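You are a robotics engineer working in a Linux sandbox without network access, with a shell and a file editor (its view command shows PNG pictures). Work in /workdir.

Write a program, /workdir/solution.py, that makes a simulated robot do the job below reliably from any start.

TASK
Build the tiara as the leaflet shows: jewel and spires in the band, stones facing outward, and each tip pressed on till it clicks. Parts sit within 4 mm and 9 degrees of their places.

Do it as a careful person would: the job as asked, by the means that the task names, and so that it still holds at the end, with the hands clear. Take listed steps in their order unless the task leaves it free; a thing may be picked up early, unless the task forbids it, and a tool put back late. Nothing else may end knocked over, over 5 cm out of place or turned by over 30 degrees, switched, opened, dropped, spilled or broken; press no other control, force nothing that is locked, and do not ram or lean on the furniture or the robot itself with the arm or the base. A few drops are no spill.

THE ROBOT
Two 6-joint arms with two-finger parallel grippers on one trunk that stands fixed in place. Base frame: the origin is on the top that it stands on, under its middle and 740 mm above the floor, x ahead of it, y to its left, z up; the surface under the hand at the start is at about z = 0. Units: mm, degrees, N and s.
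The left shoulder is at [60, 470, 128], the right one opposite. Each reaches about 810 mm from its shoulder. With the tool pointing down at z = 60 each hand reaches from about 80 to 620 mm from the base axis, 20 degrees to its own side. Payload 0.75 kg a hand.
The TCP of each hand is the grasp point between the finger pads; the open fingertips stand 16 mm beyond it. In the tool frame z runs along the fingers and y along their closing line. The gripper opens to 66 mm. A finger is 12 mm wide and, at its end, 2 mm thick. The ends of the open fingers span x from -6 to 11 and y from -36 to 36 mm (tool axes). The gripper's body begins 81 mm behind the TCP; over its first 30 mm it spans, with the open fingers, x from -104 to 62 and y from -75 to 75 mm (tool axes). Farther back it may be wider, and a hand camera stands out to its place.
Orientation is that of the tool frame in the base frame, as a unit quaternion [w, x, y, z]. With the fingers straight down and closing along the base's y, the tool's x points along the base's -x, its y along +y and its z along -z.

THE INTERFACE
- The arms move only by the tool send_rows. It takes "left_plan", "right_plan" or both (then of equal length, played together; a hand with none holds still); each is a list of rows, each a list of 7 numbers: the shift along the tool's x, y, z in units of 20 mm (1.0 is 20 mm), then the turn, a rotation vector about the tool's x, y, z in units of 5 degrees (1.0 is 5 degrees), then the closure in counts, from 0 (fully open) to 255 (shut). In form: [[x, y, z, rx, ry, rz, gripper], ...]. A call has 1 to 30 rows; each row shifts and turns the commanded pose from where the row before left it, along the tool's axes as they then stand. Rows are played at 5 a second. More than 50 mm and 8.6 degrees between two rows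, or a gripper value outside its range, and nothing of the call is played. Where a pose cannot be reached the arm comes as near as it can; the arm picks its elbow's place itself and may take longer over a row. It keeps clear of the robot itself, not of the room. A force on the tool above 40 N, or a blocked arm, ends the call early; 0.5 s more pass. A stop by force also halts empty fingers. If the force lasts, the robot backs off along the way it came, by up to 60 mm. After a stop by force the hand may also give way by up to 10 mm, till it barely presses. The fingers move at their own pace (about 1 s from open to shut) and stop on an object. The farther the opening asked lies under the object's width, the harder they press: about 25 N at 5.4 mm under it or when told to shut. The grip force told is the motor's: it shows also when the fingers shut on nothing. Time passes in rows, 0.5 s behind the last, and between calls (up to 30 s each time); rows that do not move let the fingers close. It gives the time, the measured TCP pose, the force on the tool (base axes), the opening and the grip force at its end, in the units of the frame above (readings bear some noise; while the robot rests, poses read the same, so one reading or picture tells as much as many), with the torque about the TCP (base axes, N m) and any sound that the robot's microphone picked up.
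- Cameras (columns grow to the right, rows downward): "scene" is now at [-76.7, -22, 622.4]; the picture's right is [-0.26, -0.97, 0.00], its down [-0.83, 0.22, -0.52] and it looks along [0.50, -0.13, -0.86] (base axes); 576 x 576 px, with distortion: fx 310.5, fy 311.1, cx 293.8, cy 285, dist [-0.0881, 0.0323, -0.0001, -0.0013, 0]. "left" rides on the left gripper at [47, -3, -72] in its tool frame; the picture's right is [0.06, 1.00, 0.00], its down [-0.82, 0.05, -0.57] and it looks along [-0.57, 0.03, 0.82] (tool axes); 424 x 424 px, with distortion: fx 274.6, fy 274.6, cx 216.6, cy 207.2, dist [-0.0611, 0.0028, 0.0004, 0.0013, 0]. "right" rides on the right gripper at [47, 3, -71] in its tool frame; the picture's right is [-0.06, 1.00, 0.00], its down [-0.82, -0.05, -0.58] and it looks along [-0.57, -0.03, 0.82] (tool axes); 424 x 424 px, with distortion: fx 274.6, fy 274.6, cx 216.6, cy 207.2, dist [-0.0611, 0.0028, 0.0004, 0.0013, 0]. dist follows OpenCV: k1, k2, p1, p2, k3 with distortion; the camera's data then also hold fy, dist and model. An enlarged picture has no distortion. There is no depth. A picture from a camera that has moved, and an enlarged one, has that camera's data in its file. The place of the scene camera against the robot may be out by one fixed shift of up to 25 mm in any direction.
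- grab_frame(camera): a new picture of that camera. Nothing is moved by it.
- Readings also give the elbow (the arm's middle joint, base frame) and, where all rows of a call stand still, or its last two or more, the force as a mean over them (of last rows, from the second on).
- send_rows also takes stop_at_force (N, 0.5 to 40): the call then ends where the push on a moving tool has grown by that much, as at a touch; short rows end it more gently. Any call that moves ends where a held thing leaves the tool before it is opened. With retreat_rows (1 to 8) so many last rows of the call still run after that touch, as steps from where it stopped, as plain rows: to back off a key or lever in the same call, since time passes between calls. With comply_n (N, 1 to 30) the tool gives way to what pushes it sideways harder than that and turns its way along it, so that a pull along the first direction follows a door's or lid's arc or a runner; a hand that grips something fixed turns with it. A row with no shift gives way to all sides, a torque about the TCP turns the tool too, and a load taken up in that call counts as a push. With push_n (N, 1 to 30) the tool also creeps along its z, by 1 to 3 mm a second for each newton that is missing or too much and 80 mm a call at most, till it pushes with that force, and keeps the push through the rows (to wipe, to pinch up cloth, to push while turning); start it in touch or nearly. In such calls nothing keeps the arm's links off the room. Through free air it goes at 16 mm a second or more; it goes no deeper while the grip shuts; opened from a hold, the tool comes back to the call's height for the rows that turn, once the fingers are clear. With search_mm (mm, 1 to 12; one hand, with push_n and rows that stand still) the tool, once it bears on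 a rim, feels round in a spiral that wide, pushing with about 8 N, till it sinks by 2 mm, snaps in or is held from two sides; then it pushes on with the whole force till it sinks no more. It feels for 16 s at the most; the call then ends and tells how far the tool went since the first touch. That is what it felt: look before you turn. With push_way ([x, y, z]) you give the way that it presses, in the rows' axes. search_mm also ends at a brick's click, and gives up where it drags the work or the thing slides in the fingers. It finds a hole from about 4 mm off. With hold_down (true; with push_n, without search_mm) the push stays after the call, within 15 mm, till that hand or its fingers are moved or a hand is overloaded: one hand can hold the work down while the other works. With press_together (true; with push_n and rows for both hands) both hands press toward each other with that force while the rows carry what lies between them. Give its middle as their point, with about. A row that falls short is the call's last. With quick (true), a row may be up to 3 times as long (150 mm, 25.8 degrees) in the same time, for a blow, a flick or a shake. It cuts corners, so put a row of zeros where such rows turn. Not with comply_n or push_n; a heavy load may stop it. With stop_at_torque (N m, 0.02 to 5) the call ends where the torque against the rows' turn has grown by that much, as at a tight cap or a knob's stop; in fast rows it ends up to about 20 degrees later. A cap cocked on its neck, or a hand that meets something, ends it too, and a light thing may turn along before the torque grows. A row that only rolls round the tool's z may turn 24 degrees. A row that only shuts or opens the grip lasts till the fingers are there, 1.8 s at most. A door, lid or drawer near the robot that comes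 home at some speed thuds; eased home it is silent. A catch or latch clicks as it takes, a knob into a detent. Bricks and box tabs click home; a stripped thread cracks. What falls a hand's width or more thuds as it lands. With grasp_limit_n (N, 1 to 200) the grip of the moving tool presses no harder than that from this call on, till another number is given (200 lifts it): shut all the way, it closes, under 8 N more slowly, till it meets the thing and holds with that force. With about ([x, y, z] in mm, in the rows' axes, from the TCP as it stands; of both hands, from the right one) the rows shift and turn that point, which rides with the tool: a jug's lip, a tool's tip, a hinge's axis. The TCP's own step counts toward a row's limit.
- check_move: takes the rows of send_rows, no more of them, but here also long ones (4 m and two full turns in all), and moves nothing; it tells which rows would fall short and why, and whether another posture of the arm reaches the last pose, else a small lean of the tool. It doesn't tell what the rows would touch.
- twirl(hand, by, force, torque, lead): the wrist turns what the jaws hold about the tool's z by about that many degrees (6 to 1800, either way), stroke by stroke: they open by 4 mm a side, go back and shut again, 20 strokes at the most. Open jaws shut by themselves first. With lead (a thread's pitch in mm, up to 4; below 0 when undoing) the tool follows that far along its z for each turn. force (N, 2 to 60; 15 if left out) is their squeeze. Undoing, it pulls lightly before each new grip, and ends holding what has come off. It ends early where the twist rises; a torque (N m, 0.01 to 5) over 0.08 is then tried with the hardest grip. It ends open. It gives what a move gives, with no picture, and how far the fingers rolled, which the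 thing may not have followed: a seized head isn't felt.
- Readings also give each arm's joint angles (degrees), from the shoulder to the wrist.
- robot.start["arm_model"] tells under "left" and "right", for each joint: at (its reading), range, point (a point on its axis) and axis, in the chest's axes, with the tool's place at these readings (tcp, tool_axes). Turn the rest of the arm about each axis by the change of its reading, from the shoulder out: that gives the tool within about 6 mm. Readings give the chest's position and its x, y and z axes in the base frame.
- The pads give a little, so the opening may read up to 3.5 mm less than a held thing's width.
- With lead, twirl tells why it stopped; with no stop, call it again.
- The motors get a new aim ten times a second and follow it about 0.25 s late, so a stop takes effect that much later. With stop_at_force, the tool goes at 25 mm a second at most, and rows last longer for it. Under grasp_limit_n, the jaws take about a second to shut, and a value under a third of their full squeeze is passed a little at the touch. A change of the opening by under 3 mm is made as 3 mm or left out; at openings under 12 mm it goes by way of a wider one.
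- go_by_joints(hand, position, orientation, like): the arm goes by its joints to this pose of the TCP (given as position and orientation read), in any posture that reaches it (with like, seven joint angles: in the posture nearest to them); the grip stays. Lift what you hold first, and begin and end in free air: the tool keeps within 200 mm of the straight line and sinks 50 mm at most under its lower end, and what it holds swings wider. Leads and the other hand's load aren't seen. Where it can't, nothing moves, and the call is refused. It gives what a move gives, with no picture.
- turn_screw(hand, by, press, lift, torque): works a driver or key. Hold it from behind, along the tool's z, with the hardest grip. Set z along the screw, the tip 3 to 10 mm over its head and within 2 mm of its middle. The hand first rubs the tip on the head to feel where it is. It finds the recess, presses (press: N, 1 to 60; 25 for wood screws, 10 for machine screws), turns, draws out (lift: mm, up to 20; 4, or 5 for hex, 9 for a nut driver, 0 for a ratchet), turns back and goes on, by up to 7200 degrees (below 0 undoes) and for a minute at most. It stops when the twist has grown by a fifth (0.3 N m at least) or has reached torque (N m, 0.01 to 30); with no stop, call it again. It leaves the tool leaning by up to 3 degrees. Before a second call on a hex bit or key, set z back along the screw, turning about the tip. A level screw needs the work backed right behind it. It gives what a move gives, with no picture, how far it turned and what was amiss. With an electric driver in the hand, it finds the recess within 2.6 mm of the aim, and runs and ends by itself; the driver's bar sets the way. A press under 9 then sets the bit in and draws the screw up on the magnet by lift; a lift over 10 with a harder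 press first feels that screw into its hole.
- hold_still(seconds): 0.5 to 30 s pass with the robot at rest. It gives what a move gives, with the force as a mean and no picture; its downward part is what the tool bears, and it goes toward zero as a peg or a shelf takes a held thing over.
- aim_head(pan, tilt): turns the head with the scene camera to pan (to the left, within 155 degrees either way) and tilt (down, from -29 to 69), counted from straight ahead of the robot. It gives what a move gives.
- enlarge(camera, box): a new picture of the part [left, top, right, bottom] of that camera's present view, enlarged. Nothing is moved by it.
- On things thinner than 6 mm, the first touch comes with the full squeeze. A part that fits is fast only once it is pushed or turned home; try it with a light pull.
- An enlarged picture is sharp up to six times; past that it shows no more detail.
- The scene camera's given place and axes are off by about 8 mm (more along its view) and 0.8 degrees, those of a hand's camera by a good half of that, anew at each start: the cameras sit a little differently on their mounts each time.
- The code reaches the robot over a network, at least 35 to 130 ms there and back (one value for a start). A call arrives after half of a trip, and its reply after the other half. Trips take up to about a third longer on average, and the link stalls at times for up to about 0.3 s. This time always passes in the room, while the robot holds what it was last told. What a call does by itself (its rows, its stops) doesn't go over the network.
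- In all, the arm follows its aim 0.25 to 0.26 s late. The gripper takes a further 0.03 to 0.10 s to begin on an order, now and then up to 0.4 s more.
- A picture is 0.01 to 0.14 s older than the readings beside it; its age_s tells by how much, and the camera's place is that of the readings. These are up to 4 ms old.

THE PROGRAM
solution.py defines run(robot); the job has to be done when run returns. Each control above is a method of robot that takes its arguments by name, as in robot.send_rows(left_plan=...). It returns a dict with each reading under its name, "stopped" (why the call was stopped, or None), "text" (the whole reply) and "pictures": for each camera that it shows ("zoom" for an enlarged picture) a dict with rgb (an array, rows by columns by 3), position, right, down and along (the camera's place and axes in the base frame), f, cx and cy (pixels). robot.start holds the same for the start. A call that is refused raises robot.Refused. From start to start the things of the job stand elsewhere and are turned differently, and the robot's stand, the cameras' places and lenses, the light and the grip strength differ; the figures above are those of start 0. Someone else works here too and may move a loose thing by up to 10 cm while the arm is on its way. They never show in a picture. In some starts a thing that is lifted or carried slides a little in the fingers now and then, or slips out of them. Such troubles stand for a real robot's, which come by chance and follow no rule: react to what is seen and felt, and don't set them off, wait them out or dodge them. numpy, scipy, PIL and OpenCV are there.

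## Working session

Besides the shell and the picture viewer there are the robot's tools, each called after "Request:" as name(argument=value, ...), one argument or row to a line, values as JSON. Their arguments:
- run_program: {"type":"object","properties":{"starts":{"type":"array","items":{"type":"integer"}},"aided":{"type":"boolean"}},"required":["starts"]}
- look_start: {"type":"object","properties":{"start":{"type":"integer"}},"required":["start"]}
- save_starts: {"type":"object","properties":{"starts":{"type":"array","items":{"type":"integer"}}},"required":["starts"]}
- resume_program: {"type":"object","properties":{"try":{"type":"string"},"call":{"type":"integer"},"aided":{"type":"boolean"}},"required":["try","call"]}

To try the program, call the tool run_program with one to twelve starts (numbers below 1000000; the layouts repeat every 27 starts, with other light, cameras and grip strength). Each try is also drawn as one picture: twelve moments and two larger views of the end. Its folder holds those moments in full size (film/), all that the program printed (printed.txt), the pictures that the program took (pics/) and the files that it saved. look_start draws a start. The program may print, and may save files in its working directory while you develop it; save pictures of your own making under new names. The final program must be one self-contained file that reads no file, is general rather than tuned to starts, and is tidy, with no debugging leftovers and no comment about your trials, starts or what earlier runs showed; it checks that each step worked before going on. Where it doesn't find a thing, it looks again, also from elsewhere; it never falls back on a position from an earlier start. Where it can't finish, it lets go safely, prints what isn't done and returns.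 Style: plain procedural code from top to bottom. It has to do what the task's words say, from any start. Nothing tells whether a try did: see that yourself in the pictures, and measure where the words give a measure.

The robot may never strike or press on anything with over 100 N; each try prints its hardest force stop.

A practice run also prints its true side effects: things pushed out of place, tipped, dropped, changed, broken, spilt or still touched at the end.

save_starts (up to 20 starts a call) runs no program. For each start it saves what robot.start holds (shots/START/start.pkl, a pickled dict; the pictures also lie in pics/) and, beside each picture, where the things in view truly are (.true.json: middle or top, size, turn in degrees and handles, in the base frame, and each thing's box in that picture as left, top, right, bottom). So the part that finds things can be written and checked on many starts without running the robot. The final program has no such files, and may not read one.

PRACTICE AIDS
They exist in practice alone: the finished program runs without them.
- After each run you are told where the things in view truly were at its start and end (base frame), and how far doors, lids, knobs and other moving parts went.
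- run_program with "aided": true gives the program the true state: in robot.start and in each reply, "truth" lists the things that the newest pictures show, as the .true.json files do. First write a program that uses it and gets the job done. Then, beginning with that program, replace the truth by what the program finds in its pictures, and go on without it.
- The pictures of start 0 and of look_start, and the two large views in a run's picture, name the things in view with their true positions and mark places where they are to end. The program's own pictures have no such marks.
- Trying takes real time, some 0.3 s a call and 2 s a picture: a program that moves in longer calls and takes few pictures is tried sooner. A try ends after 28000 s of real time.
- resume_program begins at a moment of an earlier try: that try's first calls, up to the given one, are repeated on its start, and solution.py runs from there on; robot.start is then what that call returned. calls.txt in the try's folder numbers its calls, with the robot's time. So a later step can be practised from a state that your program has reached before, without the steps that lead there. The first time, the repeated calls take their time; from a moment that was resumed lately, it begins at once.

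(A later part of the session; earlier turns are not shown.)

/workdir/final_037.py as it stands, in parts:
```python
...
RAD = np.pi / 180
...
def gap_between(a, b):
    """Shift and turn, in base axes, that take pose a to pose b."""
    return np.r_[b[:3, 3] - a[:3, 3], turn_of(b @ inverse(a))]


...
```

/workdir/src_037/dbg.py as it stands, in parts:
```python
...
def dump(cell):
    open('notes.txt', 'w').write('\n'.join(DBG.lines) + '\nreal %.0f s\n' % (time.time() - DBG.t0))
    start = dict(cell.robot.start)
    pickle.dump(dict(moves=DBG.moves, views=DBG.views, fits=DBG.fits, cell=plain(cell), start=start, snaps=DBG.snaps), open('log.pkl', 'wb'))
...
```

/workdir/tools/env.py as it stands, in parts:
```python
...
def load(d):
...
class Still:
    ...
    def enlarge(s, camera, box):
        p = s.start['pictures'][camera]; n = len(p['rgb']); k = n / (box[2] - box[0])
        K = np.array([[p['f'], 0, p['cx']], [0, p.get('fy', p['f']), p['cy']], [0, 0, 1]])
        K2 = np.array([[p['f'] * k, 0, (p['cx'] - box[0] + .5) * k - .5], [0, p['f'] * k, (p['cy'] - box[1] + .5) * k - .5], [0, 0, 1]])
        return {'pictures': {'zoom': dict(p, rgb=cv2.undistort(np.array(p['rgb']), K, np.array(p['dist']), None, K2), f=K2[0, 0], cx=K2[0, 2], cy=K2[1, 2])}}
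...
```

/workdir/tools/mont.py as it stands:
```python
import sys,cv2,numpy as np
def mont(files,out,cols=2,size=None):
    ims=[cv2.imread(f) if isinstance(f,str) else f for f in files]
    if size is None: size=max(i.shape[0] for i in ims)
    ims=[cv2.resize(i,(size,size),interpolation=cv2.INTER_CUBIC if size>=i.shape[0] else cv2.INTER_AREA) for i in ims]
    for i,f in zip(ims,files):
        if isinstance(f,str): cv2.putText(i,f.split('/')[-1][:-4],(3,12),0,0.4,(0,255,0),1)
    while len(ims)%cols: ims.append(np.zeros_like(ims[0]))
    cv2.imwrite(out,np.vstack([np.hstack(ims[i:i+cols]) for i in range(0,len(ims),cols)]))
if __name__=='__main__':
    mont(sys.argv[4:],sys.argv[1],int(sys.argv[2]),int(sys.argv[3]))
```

```bash
cd /workdir && cd runs/037_start106/pics && python /workdir/tools/mont.py /workdir/v/s.png 4 400 403_zoom.png 407_zoom.png 408_zoom.png 409_zoom.png 421_zoom.png 422_zoom.png 423_zoom.png $(ls | grep -E '^4(2[4-9]|3[0-9]|4[0-9])_zoom.png' | head -5); ls | grep -E '^4[0-3][0-9]_.*png' | tr '\n' ' '
```

```text
402_zoom.png 407_zoom.png 408_zoom.png 409_zoom.png 421_zoom.png 422_zoom.png 423_zoom.png 428_zoom.png 429_zoom.png 430_zoom.png 436_zoom.png 437_zoom.png 438_zoom.png [ WARN:0@0.007] global loadsave.cpp:275 findDecoder imread_('403_zoom.png'): can't open/read file: check file path/integrity
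Traceback (most recent call last):
  File "/workdir/tools/mont.py", line 11, in <module>
    mont(sys.argv[4:],sys.argv[1],int(sys.argv[2]),int(sys.argv[3]))
    ~~~~^^^^^^^^^^^^^^^^^^^^^^^^^^^^^^^^^^^^^^^^^^^^^^^^^^^^^^^^^^^^
  File "/workdir/tools/mont.py", line 5, in mont
    ims=[cv2.resize(i,(size,size),interpolation=cv2.INTER_CUBIC if size>=i.shape[0] else cv2.INTER_AREA) for i in ims]
                                                                         ^^^^^^^
AttributeError: 'NoneType' object has no attribute 'shape'
```

View /workdir/v/s.png

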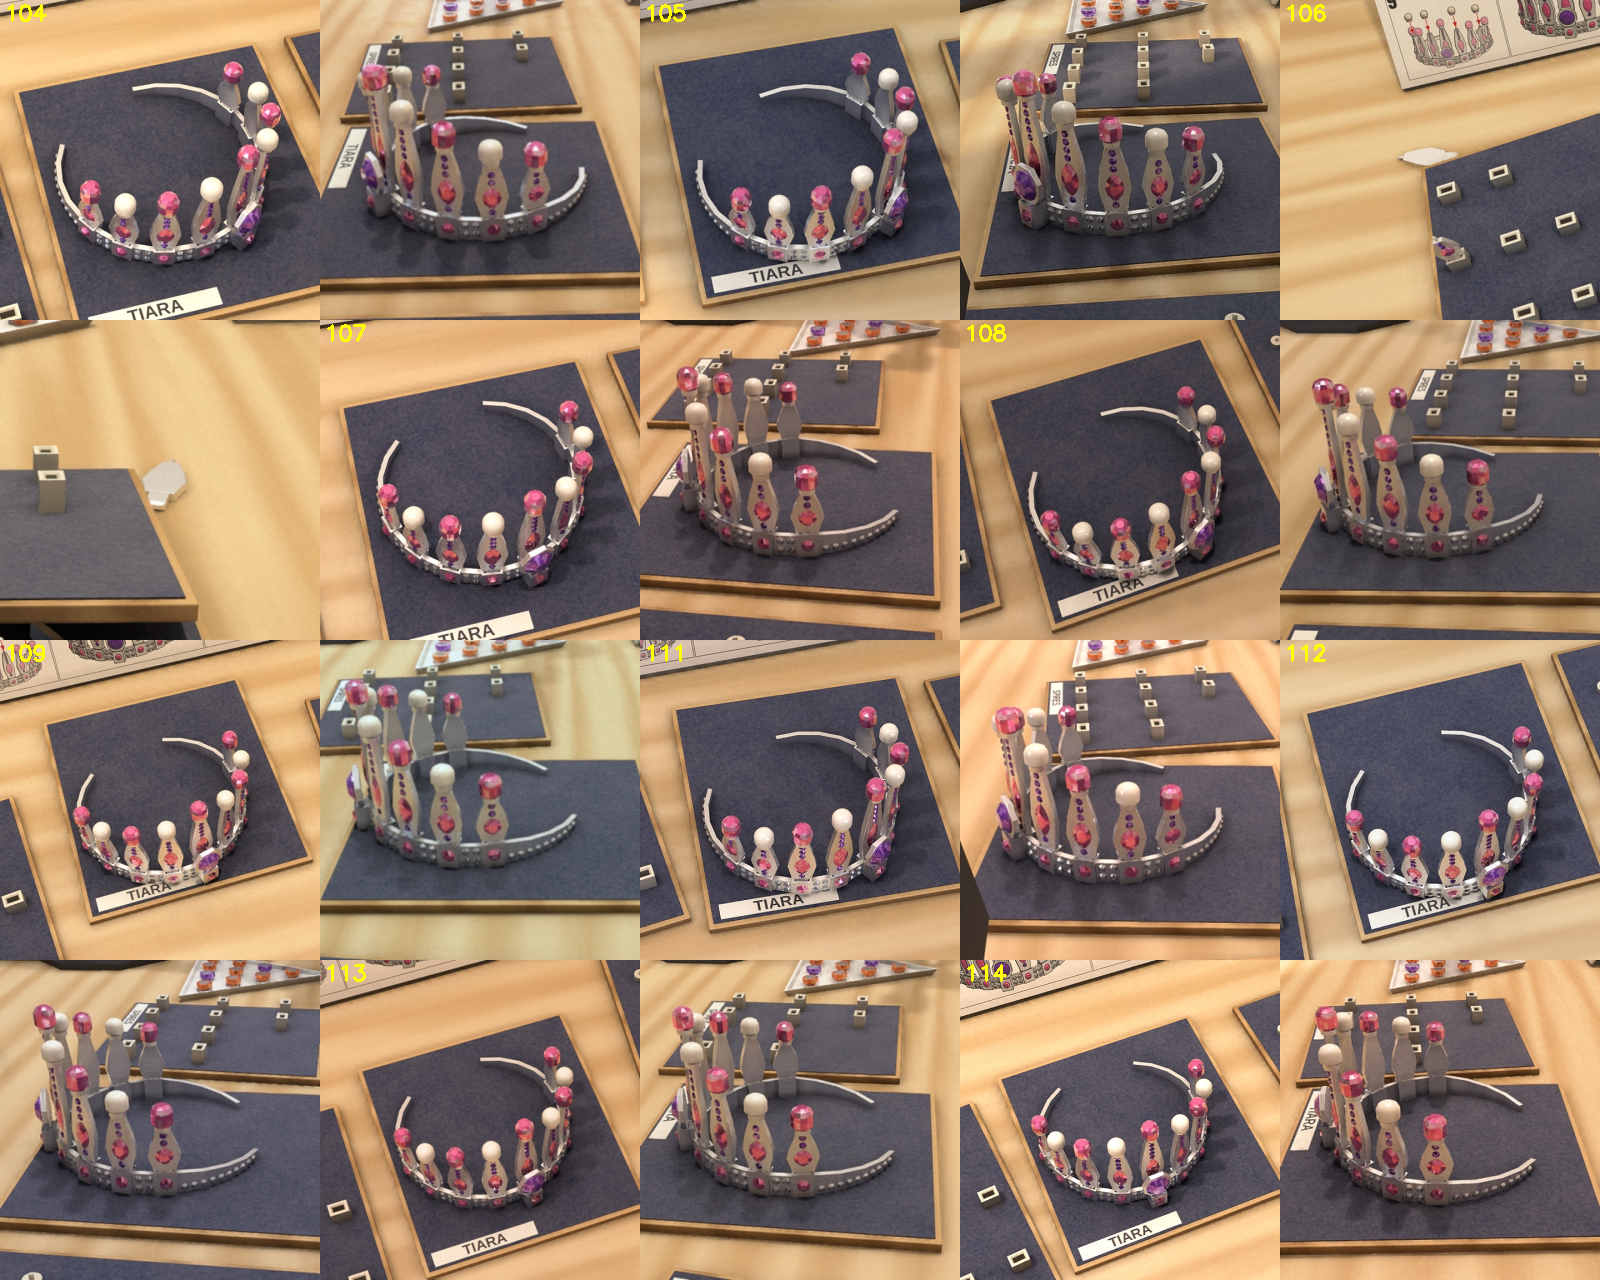

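```bash
cd /workdir && cd runs/037_start106/pics && ls | grep -E '^(39[0-9]|4[0-4][0-9])_.*png' | tr '\n' ' '; python /workdir/tools/mont.py /workdir/v/s.png 4 400 402_zoom.png 407_zoom.png 408_zoom.png 409_zoom.png 421_zoom.png 422_zoom.png 423_zoom.png 428_zoom.png 429_zoom.png 430_zoom.png 436_zoom.png 438_zoom.png; for n in 396 397 398 402 407 408 409 421 422 423 428; do echo -n "$n "; cat ${n}_zoom.json | cut -c1-200; echo; done; sed -n 400,436p ../calls.txt | tr '\n' ';'
```

```text
395_zoom.png 396_zoom.png 397_zoom.png 402_zoom.png 407_zoom.png 408_zoom.png 409_zoom.png 421_zoom.png 422_zoom.png 423_zoom.png 428_zoom.png 429_zoom.png 430_zoom.png 436_zoom.png 437_zoom.png 438_zoom.png 443_zoom.png 447_zoom.png 448_zoom.png 449_zoom.png 396 {"position": [319.5, -510.3, 240.0], "right": [-0.9965, 0.0519, 0.0646], "down": [0.0826, 0.5663, 0.82], "along": [0.0059, 0.8225, -0.5686], "f": 1642.7, "cx": -188.2, "cy": 92.3, "age_s": 0.044}

397 {"position": [-68.9, -30.2, 632.3], "right": [-0.3148, -0.9492, 0.0], "down": [-0.7549, 0.2503, -0.6061], "along": [0.5753, -0.1908, -0.7954], "f": 1524.9, "cx": 201.8, "cy": 65.4, "age_s": 0.02}

398 
402 {"position": [331.8, 405.5, 242.4], "right": [0.9986, -0.0381, 0.0349], "down": [-0.0508, -0.6008, 0.7977], "along": [-0.0094, -0.7985, -0.602], "f": 761.0, "cx": 242.6, "cy": 47.8, "age_s": 0.049}

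407 {"position": [330.9, 406.4, 241.5], "right": [0.9988, -0.0365, 0.0326], "down": [-0.048, -0.6007, 0.7981], "along": [-0.0096, -0.7987, -0.6017], "f": 1653.2, "cx": 288.3, "cy": 37.6, "age_s": 0.043}

408 {"position": [329.0, 33.6, 163.4], "right": [0.9864, -0.1153, -0.1171], "down": [-0.0741, -0.9481, 0.3091], "along": [-0.1467, -0.2962, -0.9438], "f": 718.4, "cx": 220.7, "cy": 333.1, "age_s": 0.03}

409 {"position": [-68.9, -30.2, 632.3], "right": [-0.3148, -0.9492, 0.0], "down": [-0.7549, 0.2503, -0.6061], "along": [0.5753, -0.1908, -0.7954], "f": 1504.8, "cx": 679.8, "cy": 102.5, "age_s": 0.039}

421 {"position": [330.5, 406.9, 241.8], "right": [0.9989, -0.0365, 0.0322], "down": [-0.0478, -0.6013, 0.7977], "along": [-0.0098, -0.7982, -0.6023], "f": 1621.9, "cx": 212.9, "cy": -233.8, "age_s": 0.044

422 {"position": [328.5, -217.8, 162.7], "right": [-0.5082, 0.8601, -0.0456], "down": [0.8333, 0.5043, 0.2266], "along": [0.2179, 0.0771, -0.9729], "f": 862.1, "cx": 235.1, "cy": 361.3, "age_s": 0.05}

423 {"position": [-68.9, -30.2, 632.3], "right": [-0.3148, -0.9492, 0.0], "down": [-0.7549, 0.2503, -0.6061], "along": [0.5753, -0.1908, -0.7954], "f": 1533.1, "cx": 201.9, "cy": 263.7, "age_s": 0.05}

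428 {"position": [330.5, 407.0, 242.1], "right": [0.9988, -0.0368, 0.0324], "down": [-0.048, -0.6013, 0.7976], "along": [-0.0099, -0.7983, -0.6023], "f": 1621.9, "cx": 212.9, "cy": -233.8, "age_s": 0.026}

400 536.1 s send_rows;401 538.0 s send_rows;402 542.4 s send_rows;403 542.5 s enlarge;404 543.3 s go_by_joints;405 544.7 s send_rows;406 549.1 s send_rows;407 549.2 s enlarge;408 549.3 s enlarge;409 549.5 s enlarge;410 550.6 s send_rows;411 552.2 s send_rows;412 554.5 s send_rows;413 556.6 s send_rows;414 560.1 s send_rows;415 560.9 s go_by_joints;416 565.2 s send_rows;417 566.0 s go_by_joints;418 566.8 s go_by_joints;419 570.7 s send_rows;420 572.5 s send_rows;421 572.6 s enlarge;422 572.7 s enlarge;423 572.8 s enlarge;424 573.8 s go_by_joints;425 576.6 s send_rows;426 578.5 s send_rows;427 580.1 s send_rows;428 581.1 s send_rows;429 584.5 s send_rows;430 585.3 s go_by_joints;431 586.5 s send_rows;432 587.9 s send_rows;433 592.1 s send_rows;434 592.2 s enlarge;435 592.3 s enlarge;436 592.5 s enlarge;cat: 398_zoom.json: No such file or directory
```

View /workdir/v/s.png

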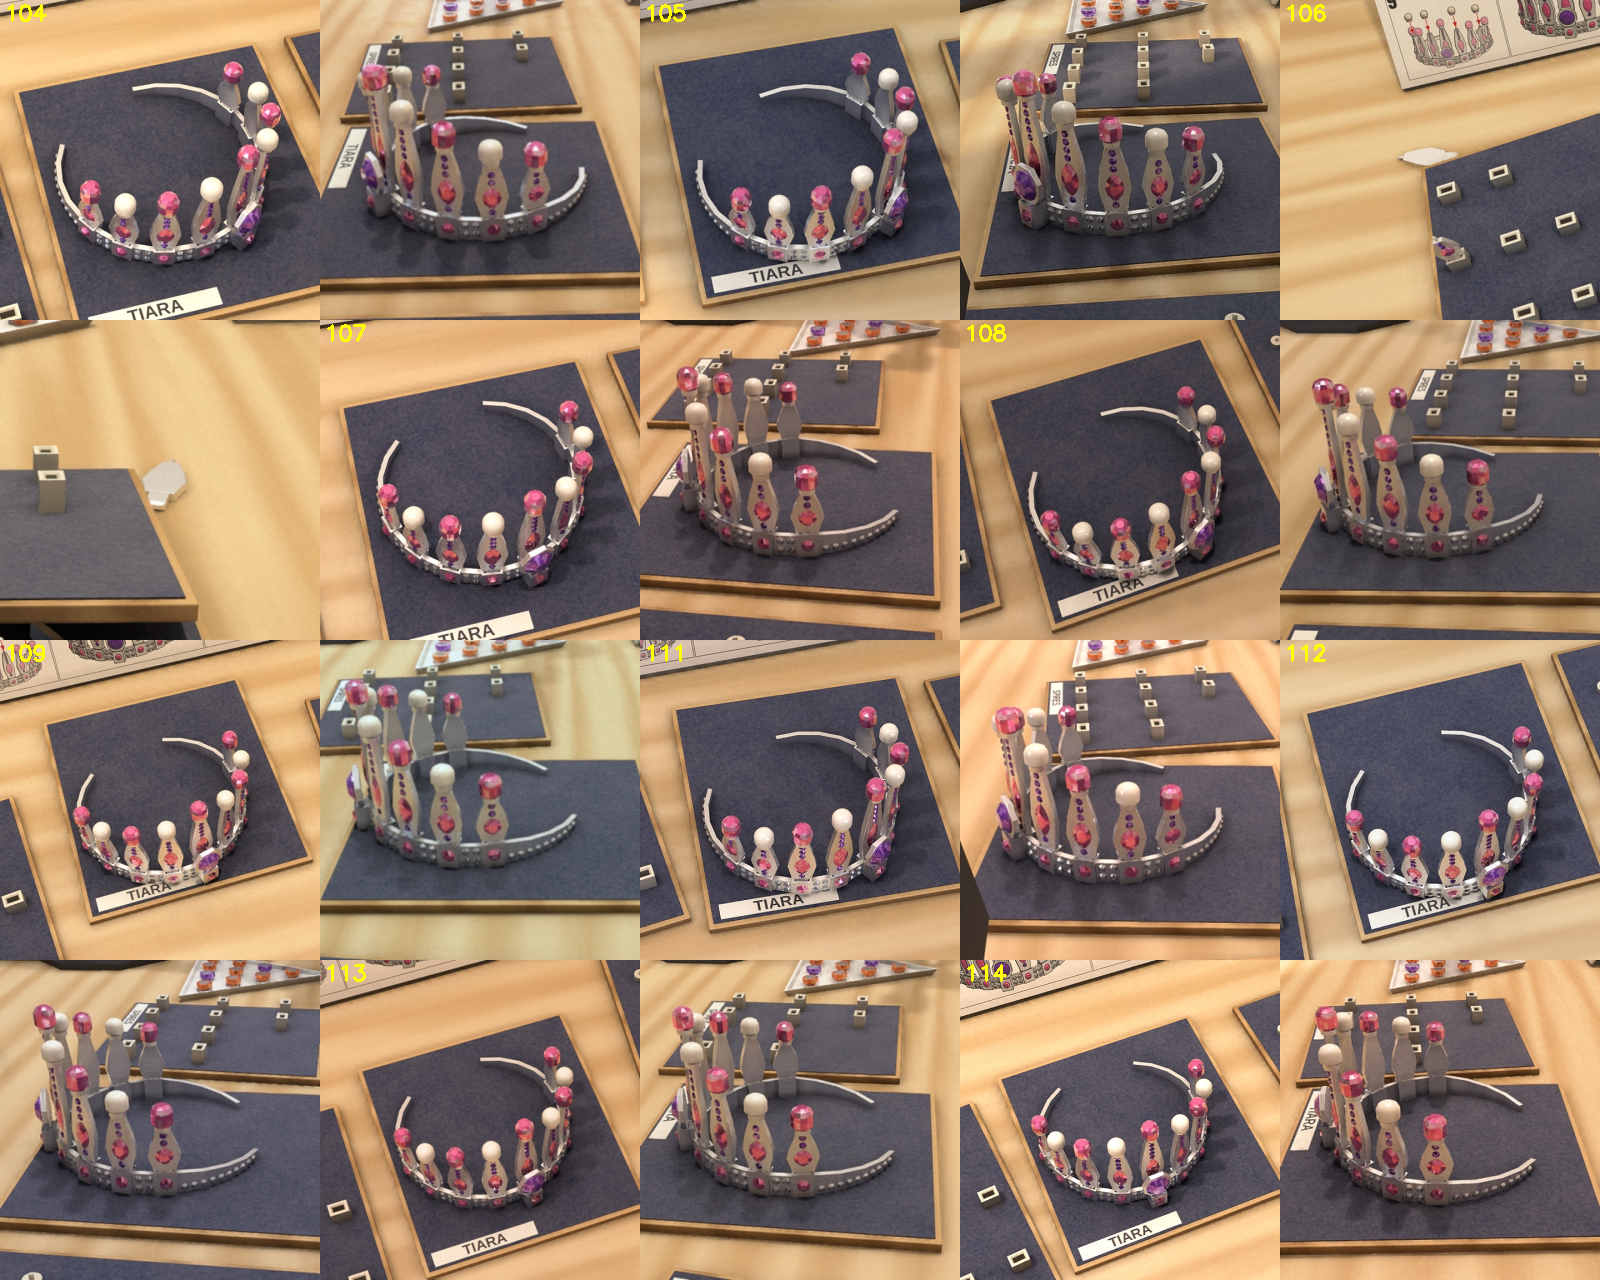

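```bash
cd /workdir && cd runs/037_start106/pics && F=$(ls | grep -E '^(44[0-9]|4[5-9][0-9])_.*png' | head -12); echo $F; python /workdir/tools/mont.py /workdir/v/s.png 4 400 $F; for f in $F; do echo -n "$f "; cat ${f%png}json | cut -c1-200; echo; done
```

```text
443_zoom.png 447_zoom.png 448_zoom.png 449_zoom.png 462_zoom.png 463_zoom.png 464_zoom.png 476_zoom.png 477_zoom.png 478_zoom.png 479_zoom.png 480_zoom.png
443_zoom.png {"position": [322.8, -509.8, 240.2], "right": [-0.9964, 0.047, 0.0693], "down": [0.0837, 0.5716, 0.8163], "along": [-0.0012, 0.8192, -0.5735], "f": 528.2, "cx": 203.5, "cy": 202.4, "age_s": 0.044}

447_zoom.png {"position": [381.6, 56.4, 113.9], "right": [0.9979, -0.05, 0.0405], "down": [-0.0556, -0.3534, 0.9339], "along": [-0.0324, -0.9341, -0.3554], "f": 578.9, "cx": 200.5, "cy": 457.9, "age_s": 0.034}

448_zoom.png {"position": [322.1, -509.8, 239.9], "right": [-0.9965, 0.0473, 0.07], "down": [0.0845, 0.5713, 0.8164], "along": [-0.0013, 0.8194, -0.5732], "f": 1615.8, "cx": 391.4, "cy": -146.2, "age_s": 0.04}

449_zoom.png {"position": [-68.9, -30.2, 632.3], "right": [-0.3148, -0.9492, 0.0], "down": [-0.7549, 0.2503, -0.6061], "along": [0.5753, -0.1908, -0.7954], "f": 1519.5, "cx": 610.2, "cy": 245.7, "age_s": 0.05}

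462_zoom.png {"position": [378.3, 55.5, 105.3], "right": [0.9988, -0.0211, 0.0436], "down": [-0.0482, -0.3533, 0.9342], "along": [-0.0043, -0.9353, -0.3539], "f": 699.3, "cx": 219.8, "cy": 552.0, "age_s": 0.035}

463_zoom.png {"position": [321.0, -510.2, 239.8], "right": [-0.9964, 0.0479, 0.0689], "down": [0.0839, 0.5704, 0.8171], "along": [-0.0002, 0.82, -0.5724], "f": 1621.9, "cx": 380.0, "cy": -108.5, "age_s": 0.041}

464_zoom.png {"position": [-68.9, -30.2, 632.3], "right": [-0.3148, -0.9492, 0.0], "down": [-0.7549, 0.2503, -0.6061], "along": [0.5753, -0.1908, -0.7954], "f": 1520.8, "cx": 598.5, "cy": 227.7, "age_s": 0.05}

476_zoom.png {"position": [333.1, 405.5, 242.3], "right": [0.9986, -0.0393, 0.0336], "down": [-0.0505, -0.6033, 0.7959], "along": [-0.011, -0.7965, -0.6046], "f": 760.5, "cx": 242.7, "cy": 45.2, "age_s": 0.022}

477_zoom.png {"position": [-68.9, -30.2, 632.3], "right": [-0.3148, -0.9492, 0.0], "down": [-0.7549, 0.2503, -0.6061], "along": [0.5753, -0.1908, -0.7954], "f": 1247.8, "cx": 661.4, "cy": 192.9, "age_s": 0.034}

478_zoom.png {"position": [-68.9, -30.2, 632.3], "right": [-0.3148, -0.9492, 0.0], "down": [-0.7549, 0.2503, -0.6061], "along": [0.5753, -0.1908, -0.7954], "f": 1257.0, "cx": 281.6, "cy": 196.0, "age_s": 0.028}

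479_zoom.png {"position": [-68.9, -30.2, 632.3], "right": [-0.3148, -0.9492, 0.0], "down": [-0.7549, 0.2503, -0.6061], "along": [0.5753, -0.1908, -0.7954], "f": 1306.9, "cx": -55.8, "cy": 285.3, "age_s": 0.021}

480_zoom.png {"position": [-68.9, -30.2, 632.3], "right": [-0.3148, -0.9492, 0.0], "down": [-0.7549, 0.2503, -0.6061], "along": [0.5753, -0.1908, -0.7954], "f": 242.1, "cx": 292.3, "cy": 284.9, "age_s": 0.025}
```

View /workdir/v/s.png

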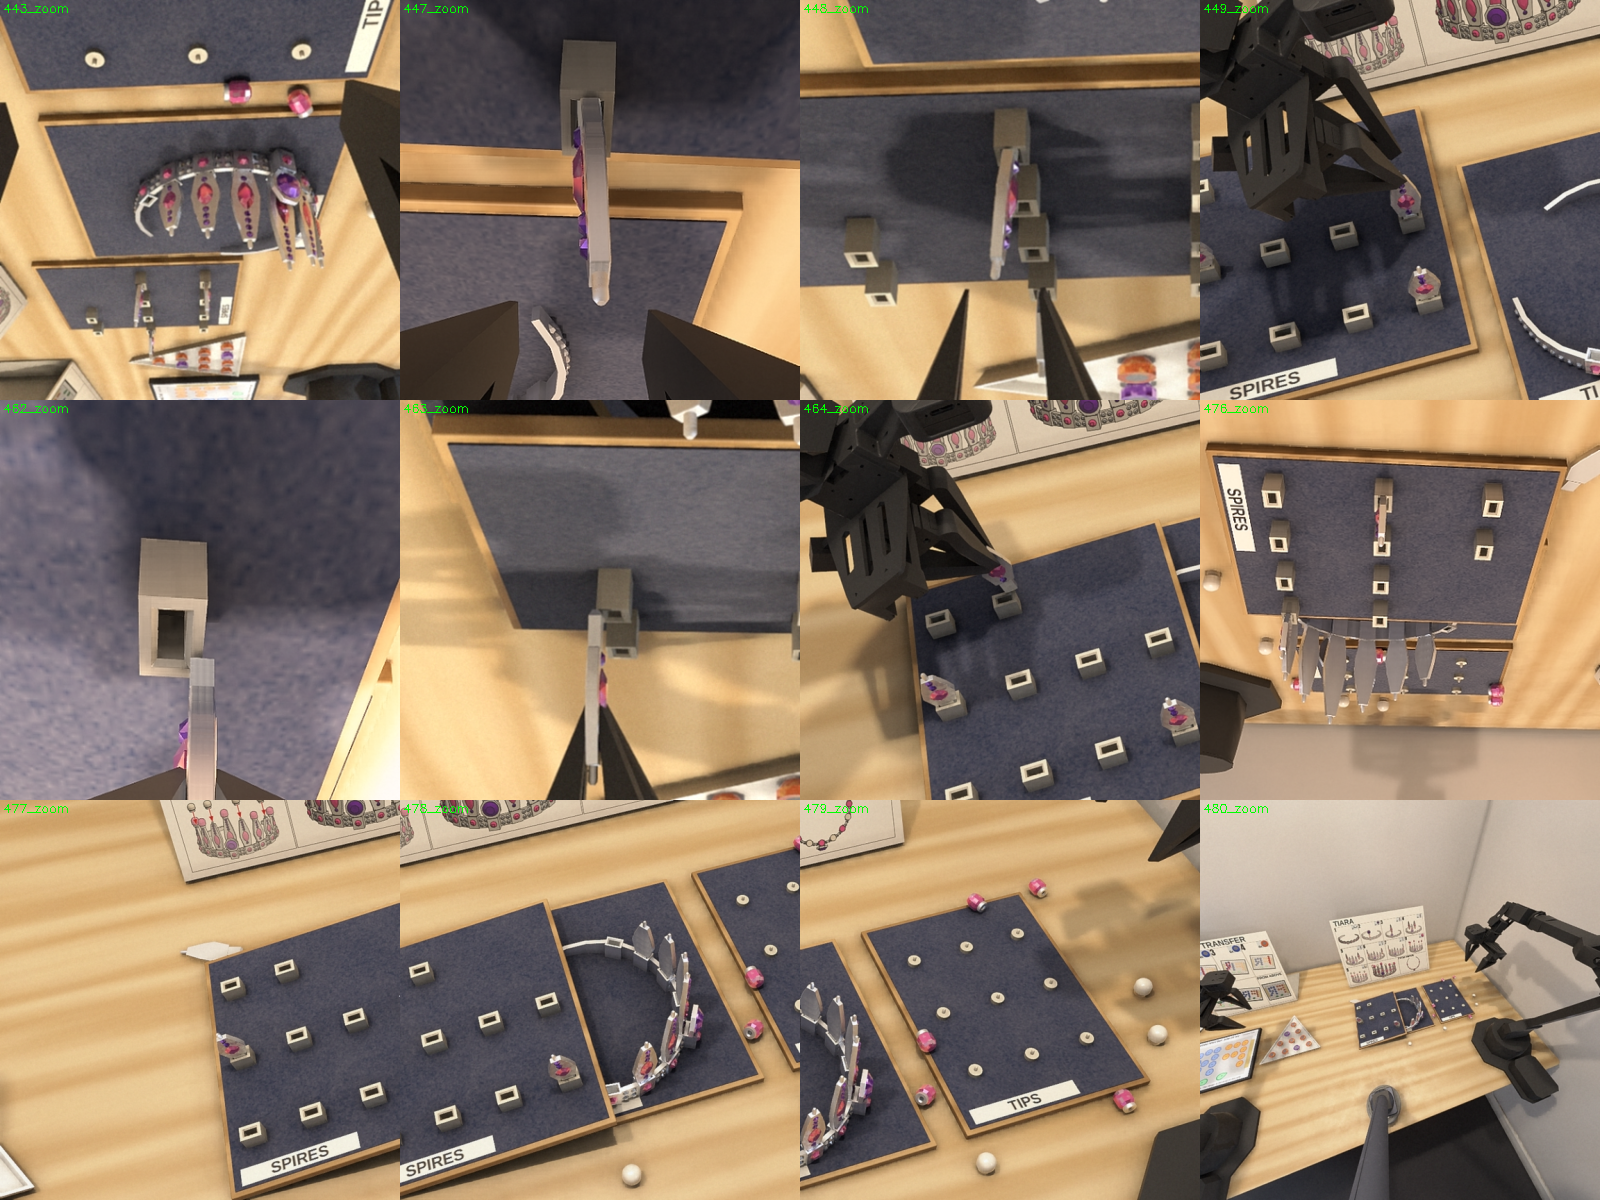

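```bash
cd /workdir && sed -n 440,462p runs/037_start106/calls.txt | tr '\n' ';'; echo; sed -n 395,425p runs/037_start106/calls.txt | tr '\n' ';'; head -5 runs/037_start106/calls.txt; cat > solution.py <<'E'
def run(robot):
    s = robot.start
    for k in ('time', 'left_position', 'left_orientation', 'left_force', 'left_moment', 'left_width', 'left_joint angles'):
        print(k, s.get(k))
    for c in ('left', 'right', 'scene'):
        robot.grab_frame(camera=c)
    robot.enlarge(camera='scene', box=[160, 200, 320, 360])
    robot.enlarge(camera='right', box=[130, 200, 330, 400])
E
```

```text
440 593.1 s enlarge;441 593.2 s enlarge;442 593.4 s enlarge;443 593.5 s enlarge;444 593.6 s enlarge;445 593.7 s enlarge;446 593.8 s enlarge;447 594.0 s enlarge;448 594.1 s enlarge;449 594.2 s enlarge;450 594.3 s enlarge;451 594.4 s enlarge;452 594.6 s enlarge;453 594.7 s enlarge;454 594.8 s enlarge;455 594.9 s enlarge;456 595.0 s enlarge;457 596.0 s enlarge;458 596.1 s enlarge;459 596.2 s enlarge;460 602.9 s enlarge;461 603.0 s enlarge;462 603.1 s enlarge;
395 533.5 s send_rows;396 533.6 s enlarge;397 533.8 s enlarge;398 533.9 s enlarge;399 534.9 s go_by_joints;400 536.1 s send_rows;401 538.0 s send_rows;402 542.4 s send_rows;403 542.5 s enlarge;404 543.3 s go_by_joints;405 544.7 s send_rows;406 549.1 s send_rows;407 549.2 s enlarge;408 549.3 s enlarge;409 549.5 s enlarge;410 550.6 s send_rows;411 552.2 s send_rows;412 554.5 s send_rows;413 556.6 s send_rows;414 560.1 s send_rows;415 560.9 s go_by_joints;416 565.2 s send_rows;417 566.0 s go_by_joints;418 566.8 s go_by_joints;419 570.7 s send_rows;420 572.5 s send_rows;421 572.6 s enlarge;422 572.7 s enlarge;423 572.8 s enlarge;424 573.8 s go_by_joints;425 576.6 s send_rows;1 2.8 s send_rows
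2 5.4 s send_rows
3 5.5 s enlarge
4 5.8 s enlarge
5 5.9 s enlarge
```

Request:
resume_program(
  try="037_start106",
  call=414,
)

```text
start 106: the program ran to its end; ended at 561 s after 5 calls; force stops 0; side effects: ti spire is still touched; picture: runs/038_start106/film.png
truly, at the start (base frame, mm): tiara band middle [319.0, -165.0, 17.0], turned -90.0 degrees; front jewel middle [318.0, 76.0, 29.0], turned -92.0 degrees; shortest spire middle [318.0, -18.0, 33.0], turned -92.0 degrees; short spire middle [386.0, -21.0, 38.0], turned -92.0 degrees; medium spire middle [389.0, 73.0, 42.0], turned -92.0 degrees; tall spire middle [457.0, 71.0, 47.0], turned -92.0 degrees; tallest spire middle [324.0, 122.0, 53.0], turned -92.0 degrees; tall spire middle [458.0, 118.0, 47.0], turned -92.0 degrees; medium spire middle [387.0, 26.0, 42.0], turned -92.0 degrees; short spire middle [319.0, 29.0, 38.0], turned -92.0 degrees; shortest spire middle [390.0, 120.0, 33.0], turned -92.0 degrees; crystal tip middle [418.0, -400.0, 15.0], turned -23.0 degrees; pearl tip middle [289.0, -495.0, 8.0], turned 93.0 degrees; crystal tip middle [196.0, -420.0, 7.0], turned 91.0 degrees; pearl tip middle [190.0, -193.0, 8.0], turned -132.0 degrees; crystal tip middle [424.0, -468.0, 7.0], turned 10.0 degrees
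truly, at the end (base frame, mm): tiara band middle [290.0, -161.0, 17.0], turned -31.0 degrees; front jewel middle [253.0, -223.0, 32.0], turned -30.0 degrees; shortest spire middle [311.0, -20.0, 49.0], turned -91.0 degrees; short spire middle [381.0, -23.0, 54.0], turned -90.0 degrees; medium spire middle [226.0, -170.0, 45.0], turned -75.0 degrees; tall spire middle [285.0, -223.0, 50.0], turned -9.0 degrees; tallest spire middle [259.0, -213.0, 56.0], turned -31.0 degrees; tall spire middle [239.0, -195.0, 50.0], turned -53.0 degrees; medium spire middle [312.0, -221.0, 45.0], turned 13.0 degrees; short spire middle [337.0, -210.0, 40.0], turned 35.0 degrees; shortest spire middle [380.0, 120.0, 36.0], turned -91.0 degrees; crystal tip middle [418.0, -400.0, 15.0], turned -23.0 degrees; pearl tip middle [289.0, -495.0, 8.0], turned 93.0 degrees; crystal tip middle [196.0, -420.0, 7.0], turned 91.0 degrees; pearl tip middle [162.0, -139.0, 8.0], turned -134.0 degrees; pearl tip middle [242.0, -479.0, 8.0], turned 97.0 degrees
time 560.1
left_position [379.0, -21.2, 66.6]
left_orientation [0.191, 0.693, 0.663, -0.209]
left_force [0.2, 0.8, -9.4]
left_moment [-0.22, -0.13, -0.04]
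left_width 2.8
left_joint angles [49.6, 35.3, 0.0, 75.0, 30.1, 49.0, -58.9]
```

```bash
cd /workdir && cp final_037.py solution.py; export OMP_NUM_THREADS=1; python tools/mont.py v/s.png 3 500 $(ls runs/038_start106/pics/*.png | tail -5); cat > t62.py <<'E'
exec(open('/workdir/tools/env.py').read())
rows=[]
for d in sorted(glob.glob('runs/03[1345]*')):
    L=pickle.load(open(d+'/log.pkl','rb')); M=L['moves']; del L
    for l in open(d+'/notes.txt'):
        if '] shut err' in l:
            c=int(l[1:].split()[0]); i=[k for k,m in enumerate(M) if m['call']==c]
            if not i or i[0]+1>=len(M): continue
            a,b=M[i[0]],M[i[0]+1]
            if 'spire' in a['tag'] or 'jewel' in a['tag']:
                e=b['tool'][:3,3]-a['tool'][:3,3]-[0,0,24]
                ga=gap_between(a['tool'],b['tool'])[3:]
                rows.append((d[5:],c,a['tag'],a['arm'],np.arccos(-a['tool'][2,2])/RAD,*e,np.linalg.norm(ga),b['force'][2],np.hypot(*a['tool'][:2,3]-[60,470*(1 if a['arm']=='left' else -1)])))
pickle.dump(rows,open('/tmp/lifts.pkl','wb'))
A=np.array([r[4:] for r in rows]); print(len(A))
for k,n in enumerate('lean ex ey ez turn Fz reach'.split()): print(n,np.percentile(A[:,k],[0,1,5,50,95,99,100]))
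for r in sorted(rows,key=lambda r:r[7])[:12]: print(r[:4],np.array(r[4:]))
E
python t62.py
```

```text
400
lean [ 0.18  0.55  1.07 25.06 45.06 55.31 55.7 ]
ex [-2.15 -1.56 -1.27 -0.27  0.66  0.97  2.01]
ey [-2.09 -1.86 -1.53 -0.19  1.3   1.99  3.21]
ez [-5.19 -4.   -2.88 -1.26  0.32  1.4   4.41]
turn [0.04 0.08 0.15 0.39 0.65 0.74 0.86]
Fz [-7.8 -7.4 -6.8 -5.9 -4.9 -3.7 -0.9]
reach [290.4  305.13 348.37 532.07 651.94 669.6  692.36]
('031_start66', 286, 'tall spire 1', 'right') [ 34.64   0.08  -0.29  -5.19   0.76  -5.9  653.28]
('033_start74', 230, 'tallest spire 0', 'right') [ 35.29   0.32  -0.52  -4.77   0.57  -7.   648.13]
('034_start84', 443, 'short spire 3', 'right') [ 14.58  -0.45  -0.8   -4.53   0.54  -6.1  542.65]
('035_start101', 213, 'tallest spire 0', 'right') [ 36.02  -0.2    0.14  -4.07   0.4   -6.7  649.72]
('033_start77', 198, 'tallest spire 0', 'right') [ 34.46   0.28  -0.97  -4.     0.47  -5.4  614.11]
('034_start91', 511, 'tall spire 1', 'right') [ 36.22  -0.65  -0.95  -3.82   0.44  -6.   638.15]
('035_start101', 243, 'tall spire 1', 'right') [ 45.15  -0.19  -1.68  -3.7    0.4   -5.7  651.87]
('031_start61', 243, 'tall spire 1', 'right') [ 45.04  -0.68  -0.92  -3.68   0.33  -7.6  668.71]
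('034_start90', 223, 'tall spire 1', 'right') [ 34.72  -0.17  -1.23  -3.3    0.57  -6.4  619.4 ]
('035_start99', 510, 'shortest spire 4', 'right') [ 35.1    0.35  -0.2   -3.3    0.55  -4.5  627.95]
('031_start63', 192, 'tallest spire 0', 'right') [ 35.35  -0.76  -0.26  -3.26   0.61  -5.8  614.75]
('035_start93', 556, 'tall spire 1', 'right') [ 34.82   0.4   -1.86  -3.25   0.63  -5.9  654.34]
```

View /workdir/v/s.png

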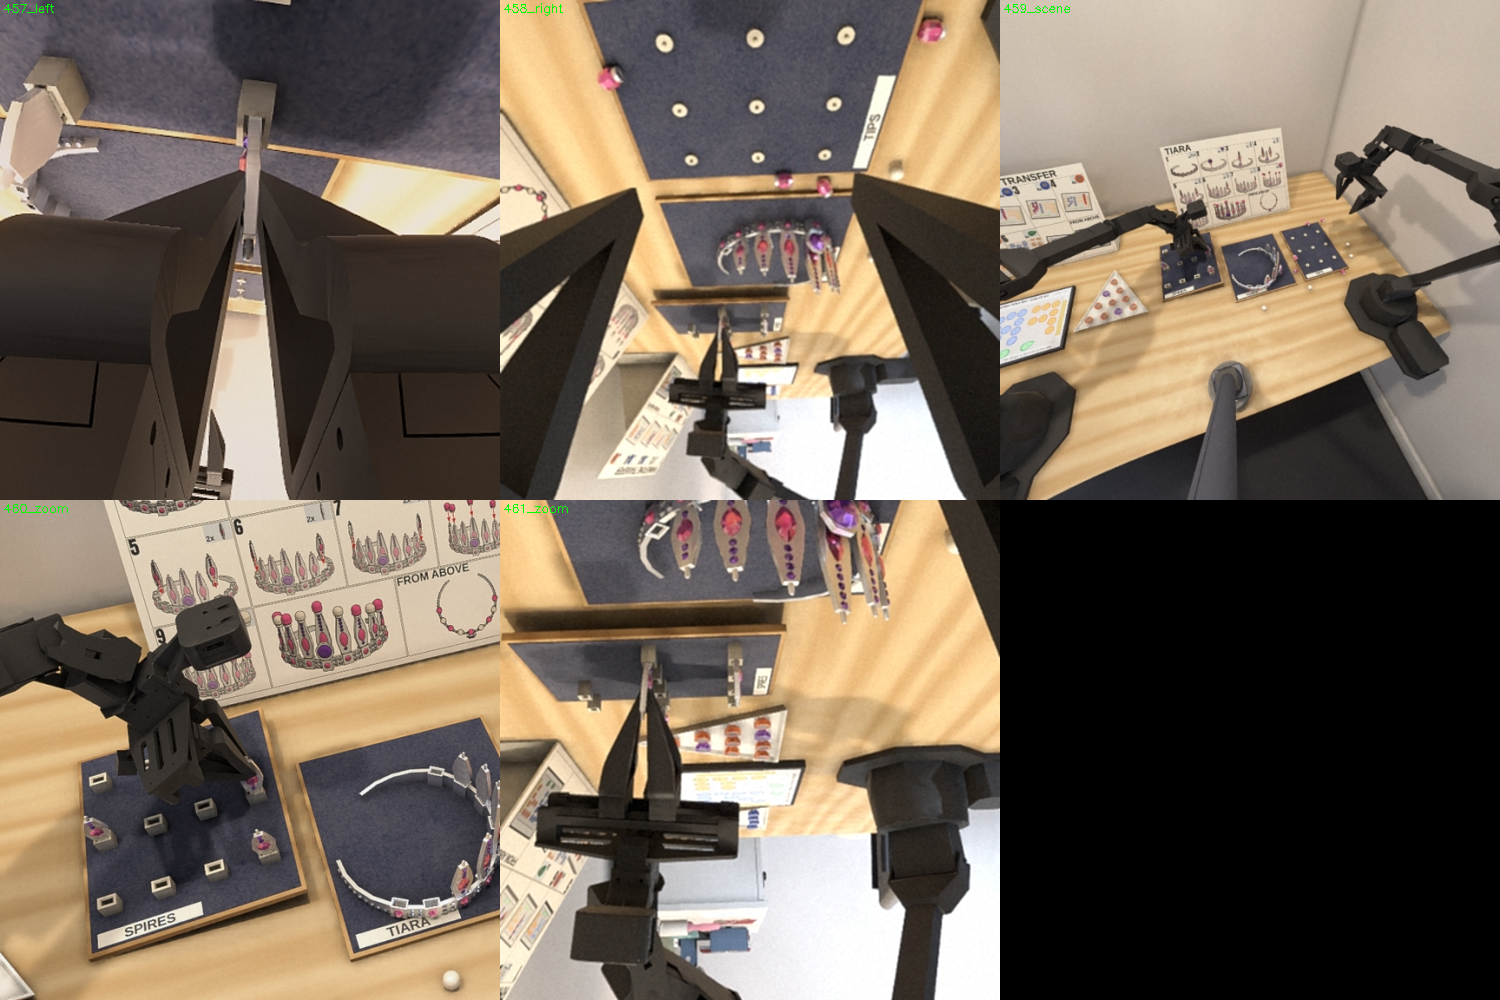

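```bash
cd /workdir && export OMP_NUM_THREADS=1; cat > t62.py <<'E'
exec(open('/workdir/tools/env.py').read())
rows=[]
for d in sorted(glob.glob('runs/03[1345]*')):
    L=pickle.load(open(d+'/log.pkl','rb')); M=L['moves']; del L
    for l in open(d+'/notes.txt'):
        if '] shut err' in l:
            c=int(l[1:].split()[0]); i=[k for k,m in enumerate(M) if m['call']==c]
            if not i or i[0]+1>=len(M): continue
            a,b=M[i[0]],M[i[0]+1]
            if 'spire' in a['tag'] or 'jewel' in a['tag']:
                e=b['tool'][:3,3]-a['tool'][:3,3]-[0,0,24]
                rows.append((np.arcsin(a['tool'][2,1])/RAD,np.arcsin(b['tool'][2,1])/RAD,e[2],b['force'][2],e@a['tool'][:3,1]))
A=np.array(rows); r=np.abs(A[:,0])
print(np.percentile(r,[50,75,90,97,100]))
for lo,hi in ((0,1),(1,2),(2,3),(3,4),(4,9)):
    s=(r>=lo)&(r<hi); print(lo,hi,s.sum(),A[s,2].mean().round(2) if s.any() else '',A[s,2].min().round(2) if s.any() else '',A[s,3].mean().round(2) if s.any() else '')
E
python t62.py; cat src/40_fit.py
```

```text
[0.32 0.75 2.09 2.48 4.98]
0 1 313 -1.3 -5.19 -5.88
1 2 34 -1.58 -4.77 -5.59
2 3 46 -1.26 -3.26 -5.89
3 4 4 0.13 -1.97 -4.53
4 9 3 -0.82 -1.38 -6.1
# ---------------------------------------------------------------- finding a known shape by its edges

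def hidden(points, eye, things, margin):
    """Which points the things, grown by the margin, hide from the eye."""
    result = np.zeros(len(points), bool)
    if not len(points):
        return result
    middle = points.mean(0)
    axis, radius = unit(middle - eye), np.linalg.norm(points - middle, axis=1).max()
    for thing in things:
        offset = carry(thing.pose, thing.shape.middle) - eye
        if np.linalg.norm(offset - axis * (offset @ axis)) > radius + np.linalg.norm(thing.shape.half):
            continue
        back = inverse(thing.pose)
        local, source = carry(back, points), carry(back, eye)
        sight = unit(local - source)
        for solid in thing.shape.solids:
            near = np.flatnonzero(np.linalg.norm(np.cross(sight, solid.middle - source), axis=1) < solid.radius + 2)
            if len(near):
                at_point = local[near] @ solid.planes[:, :3].T + solid.planes[:, 3] - margin
                slope = solid.planes[:, :3] @ source + solid.planes[:, 3] - margin - at_point + 1e-9
                crossing = -at_point / slope
                enter = np.where(slope < 0, crossing, 0).max(1)
                result[near] |= np.maximum(enter, 0) < np.where(slope > 0, crossing, 1).min(1).clip(None, 1)
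    return result


def visible_edges(view, thing, others):
    """Indices of the thing's edge points that should show in this view."""
    form, eye = thing.shape, view.pose[:3, 3]
    facing = (form.faces * unit(carry(inverse(thing.pose), eye) - form.points)[:, None]).sum(2)
    index = np.flatnonzero((facing.max(1) > 0) & ((facing.min(1) < 0) | form.crease))
    index = index[in_picture(view, project(view, carry(thing.pose, form.points[index])))]
    index = index[::len(index) // 700 + 1]
    points = carry(thing.pose, form.points[index])
    return index[~hidden(points, eye, [thing], -0.03) & ~hidden(points, eye, others + view.screens, 0.3)]


def edge_peaks(view, pixels, normals, reach):
    """The strength (0 to 1) and the exact offset of edges along each pixel's normal, at every whole offset."""
    if view.gradients is None:
        soft = cv2.GaussianBlur(np.sqrt(view.rgb + 10) * 22, (0, 0), 0.9)
        gx, gy = cv2.Sobel(soft, -1, 1, 0) / 8, cv2.Sobel(soft, -1, 0, 1) / 8
        view.gradients = np.dstack([(gx * gx).mean(2), (gx * gy).mean(2), (gy * gy).mean(2)])
    steps = np.arange(-reach - 1, reach + 2)
    xx, xy, yy = sample(view.gradients, pixels[:, None] + steps[:, None] * normals[:, None]).transpose(2, 0, 1)
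    nx, ny = normals.T[..., None]
    across = np.maximum(xx * nx * nx + 2 * xy * nx * ny + yy * ny * ny, 0)
    clarity = np.clip((across - 4 * (xx + yy - across)) / (across + 12), 0, 1)[:, 1:-1]
    before, here, after = (np.sqrt(across[:, k:len(steps) - 2 + k]) for k in range(3))
    offsets = steps[1:-1] + np.clip((after - before) / (4 * here - 2 * before - 2 * after + 1e-6), -0.5, 0.5)
    return clarity * (here > before) * (here >= after), offsets


def edge_table(views, thing, indices, spread, slack, reach=None):
    """Edges near the thing's outline in all views, and how the outline moves with each unknown."""
    rates, places = [], []
    for k, (view, index) in enumerate(zip(views, indices)):
        points = carry(thing.pose, thing.shape.points[index])
        pixels = project(view, points)
        ahead = project(view, points + 0.1 * thing.shape.tangents[index] @ thing.pose[:3, :3].T)
        normals = unit(ahead - pixels) @ [[0, 1], [-1, 0]]
        rate = np.zeros((len(index), spread.shape[1] + 2 * len(views)))
        rate[:, :spread.shape[1]] = pixel_rates(view, points, normals, thing.pose[:3, 3]) @ spread
        scale = view.f / np.linalg.norm(thing.pose[:3, 3] - view.pose[:3, 3])
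        rate[:, spread.shape[1] + 2 * k:][:, :2] = normals * scale * slack
        rates.append(rate)
        places.append((view, pixels, normals))
    rates = np.vstack(rates)
    reach = reach or int(min(3 * np.linalg.norm(rates, axis=1).max() + 4, 90))
    strengths, offsets = zip(*[edge_peaks(*place, reach) for place in places])
    return rates, np.vstack(strengths), np.vstack(offsets)


def settle(rates, strengths, offsets, guess, base, widths):
    """Pulls the outline onto the nearest edges. The unknowns count from base, in units of their spread."""
    rows = np.arange(len(rates))
    for width in widths:
        misses = offsets - (rates @ guess)[:, None]
        fitness = strengths * np.exp(-0.5 * (misses / width) ** 2)
        best = fitness.argmax(1)
        weights = fitness[rows, best] / (2 * width ** 2 + 1)
        total = rates.T @ (rates * weights[:, None]) + np.eye(len(guess))
        guess = guess + np.linalg.solve(total, rates.T @ (weights * misses[rows, best]) - guess - base)
    return guess, fitness.max(1)


def freedom(axes, shifts, turns, pivot=(0, 0, 0)):
    """The ways in which a pose may be off: shifts along and turns about the axes, round a pivot offset from it."""
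    axes = axes[:3, :3]
    return np.block([[axes * shifts, np.cross(pivot, axes.T).T * RAD * turns], [0 * axes, axes * turns]])


def fit(views, thing, others, spread, slack=0.15):
    """Moves the thing to where its edges show in the views. Gives the share of them that is borne out."""
    others, thing.support = [each for each in others if each is not thing], 0.0
    indices = [visible_edges(view, thing, others) for view in views]
    if sum(map(len, indices)) < 12:
        return 0.0
    rates, strengths, offsets = edge_table(views, thing, indices, spread, slack)
    reach, size = strengths.shape[1] // 2, rates.shape[1]
    width = max(reach / 14, 1.2)
    few = np.arange(0, len(rates), len(rates) // 200 + 1)
    blurred = np.minimum(gaussian_filter1d(strengths[few], width, axis=1) * width * 2.5, 1)
    blurred[:, [0, -1]] = 0
    guesses = np.random.default_rng(0).normal(size=(3000, size)) * np.linspace(0, 1.3, 3000)[:, None] ** 0.25
    columns = np.clip(np.rint(guesses @ rates[few].T).astype(int) + reach, 0, 2 * reach)
    scores = blurred[np.arange(len(few)), columns].mean(1)
    trials = [settle(rates, strengths, offsets, guesses[k], 0, np.geomspace(2 * width, 1.2, 6))
              for k in [0, *np.argsort(-scores)[:7]]]
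    step = max(trials, key=lambda trial: trial[1].mean() - 0.002 * trial[0] @ trial[0])[0]
    start, unknowns, count = thing.pose, np.zeros(size), spread.shape[1]
    for widths in ((2.5, 1.8, 1.3), (1.5, 1.1, 1.0)):
        unknowns[:count] += step[:count]
        thing.pose = nudged(start, spread @ unknowns[:count])
        indices = [visible_edges(view, thing, others) for view in views]
        if sum(map(len, indices)) < 12:
            return 0.0
        table = edge_table(views, thing, indices, spread, slack, int(6 + 40 * slack))
        step, fitness = settle(*table, step * (np.arange(size) >= count), unknowns, widths)
    thing.pose = nudged(start, spread @ (unknowns + step)[:count])
    for view, slip in zip(views, step[count:].reshape(-1, 2) * slack):
        view.slip = slip
    thing.support = (fitness - 0.25).sum()
    log_fit(views, thing, indices, fitness, start, step[count:] * slack)  #DBG
    return fitness.mean()
```

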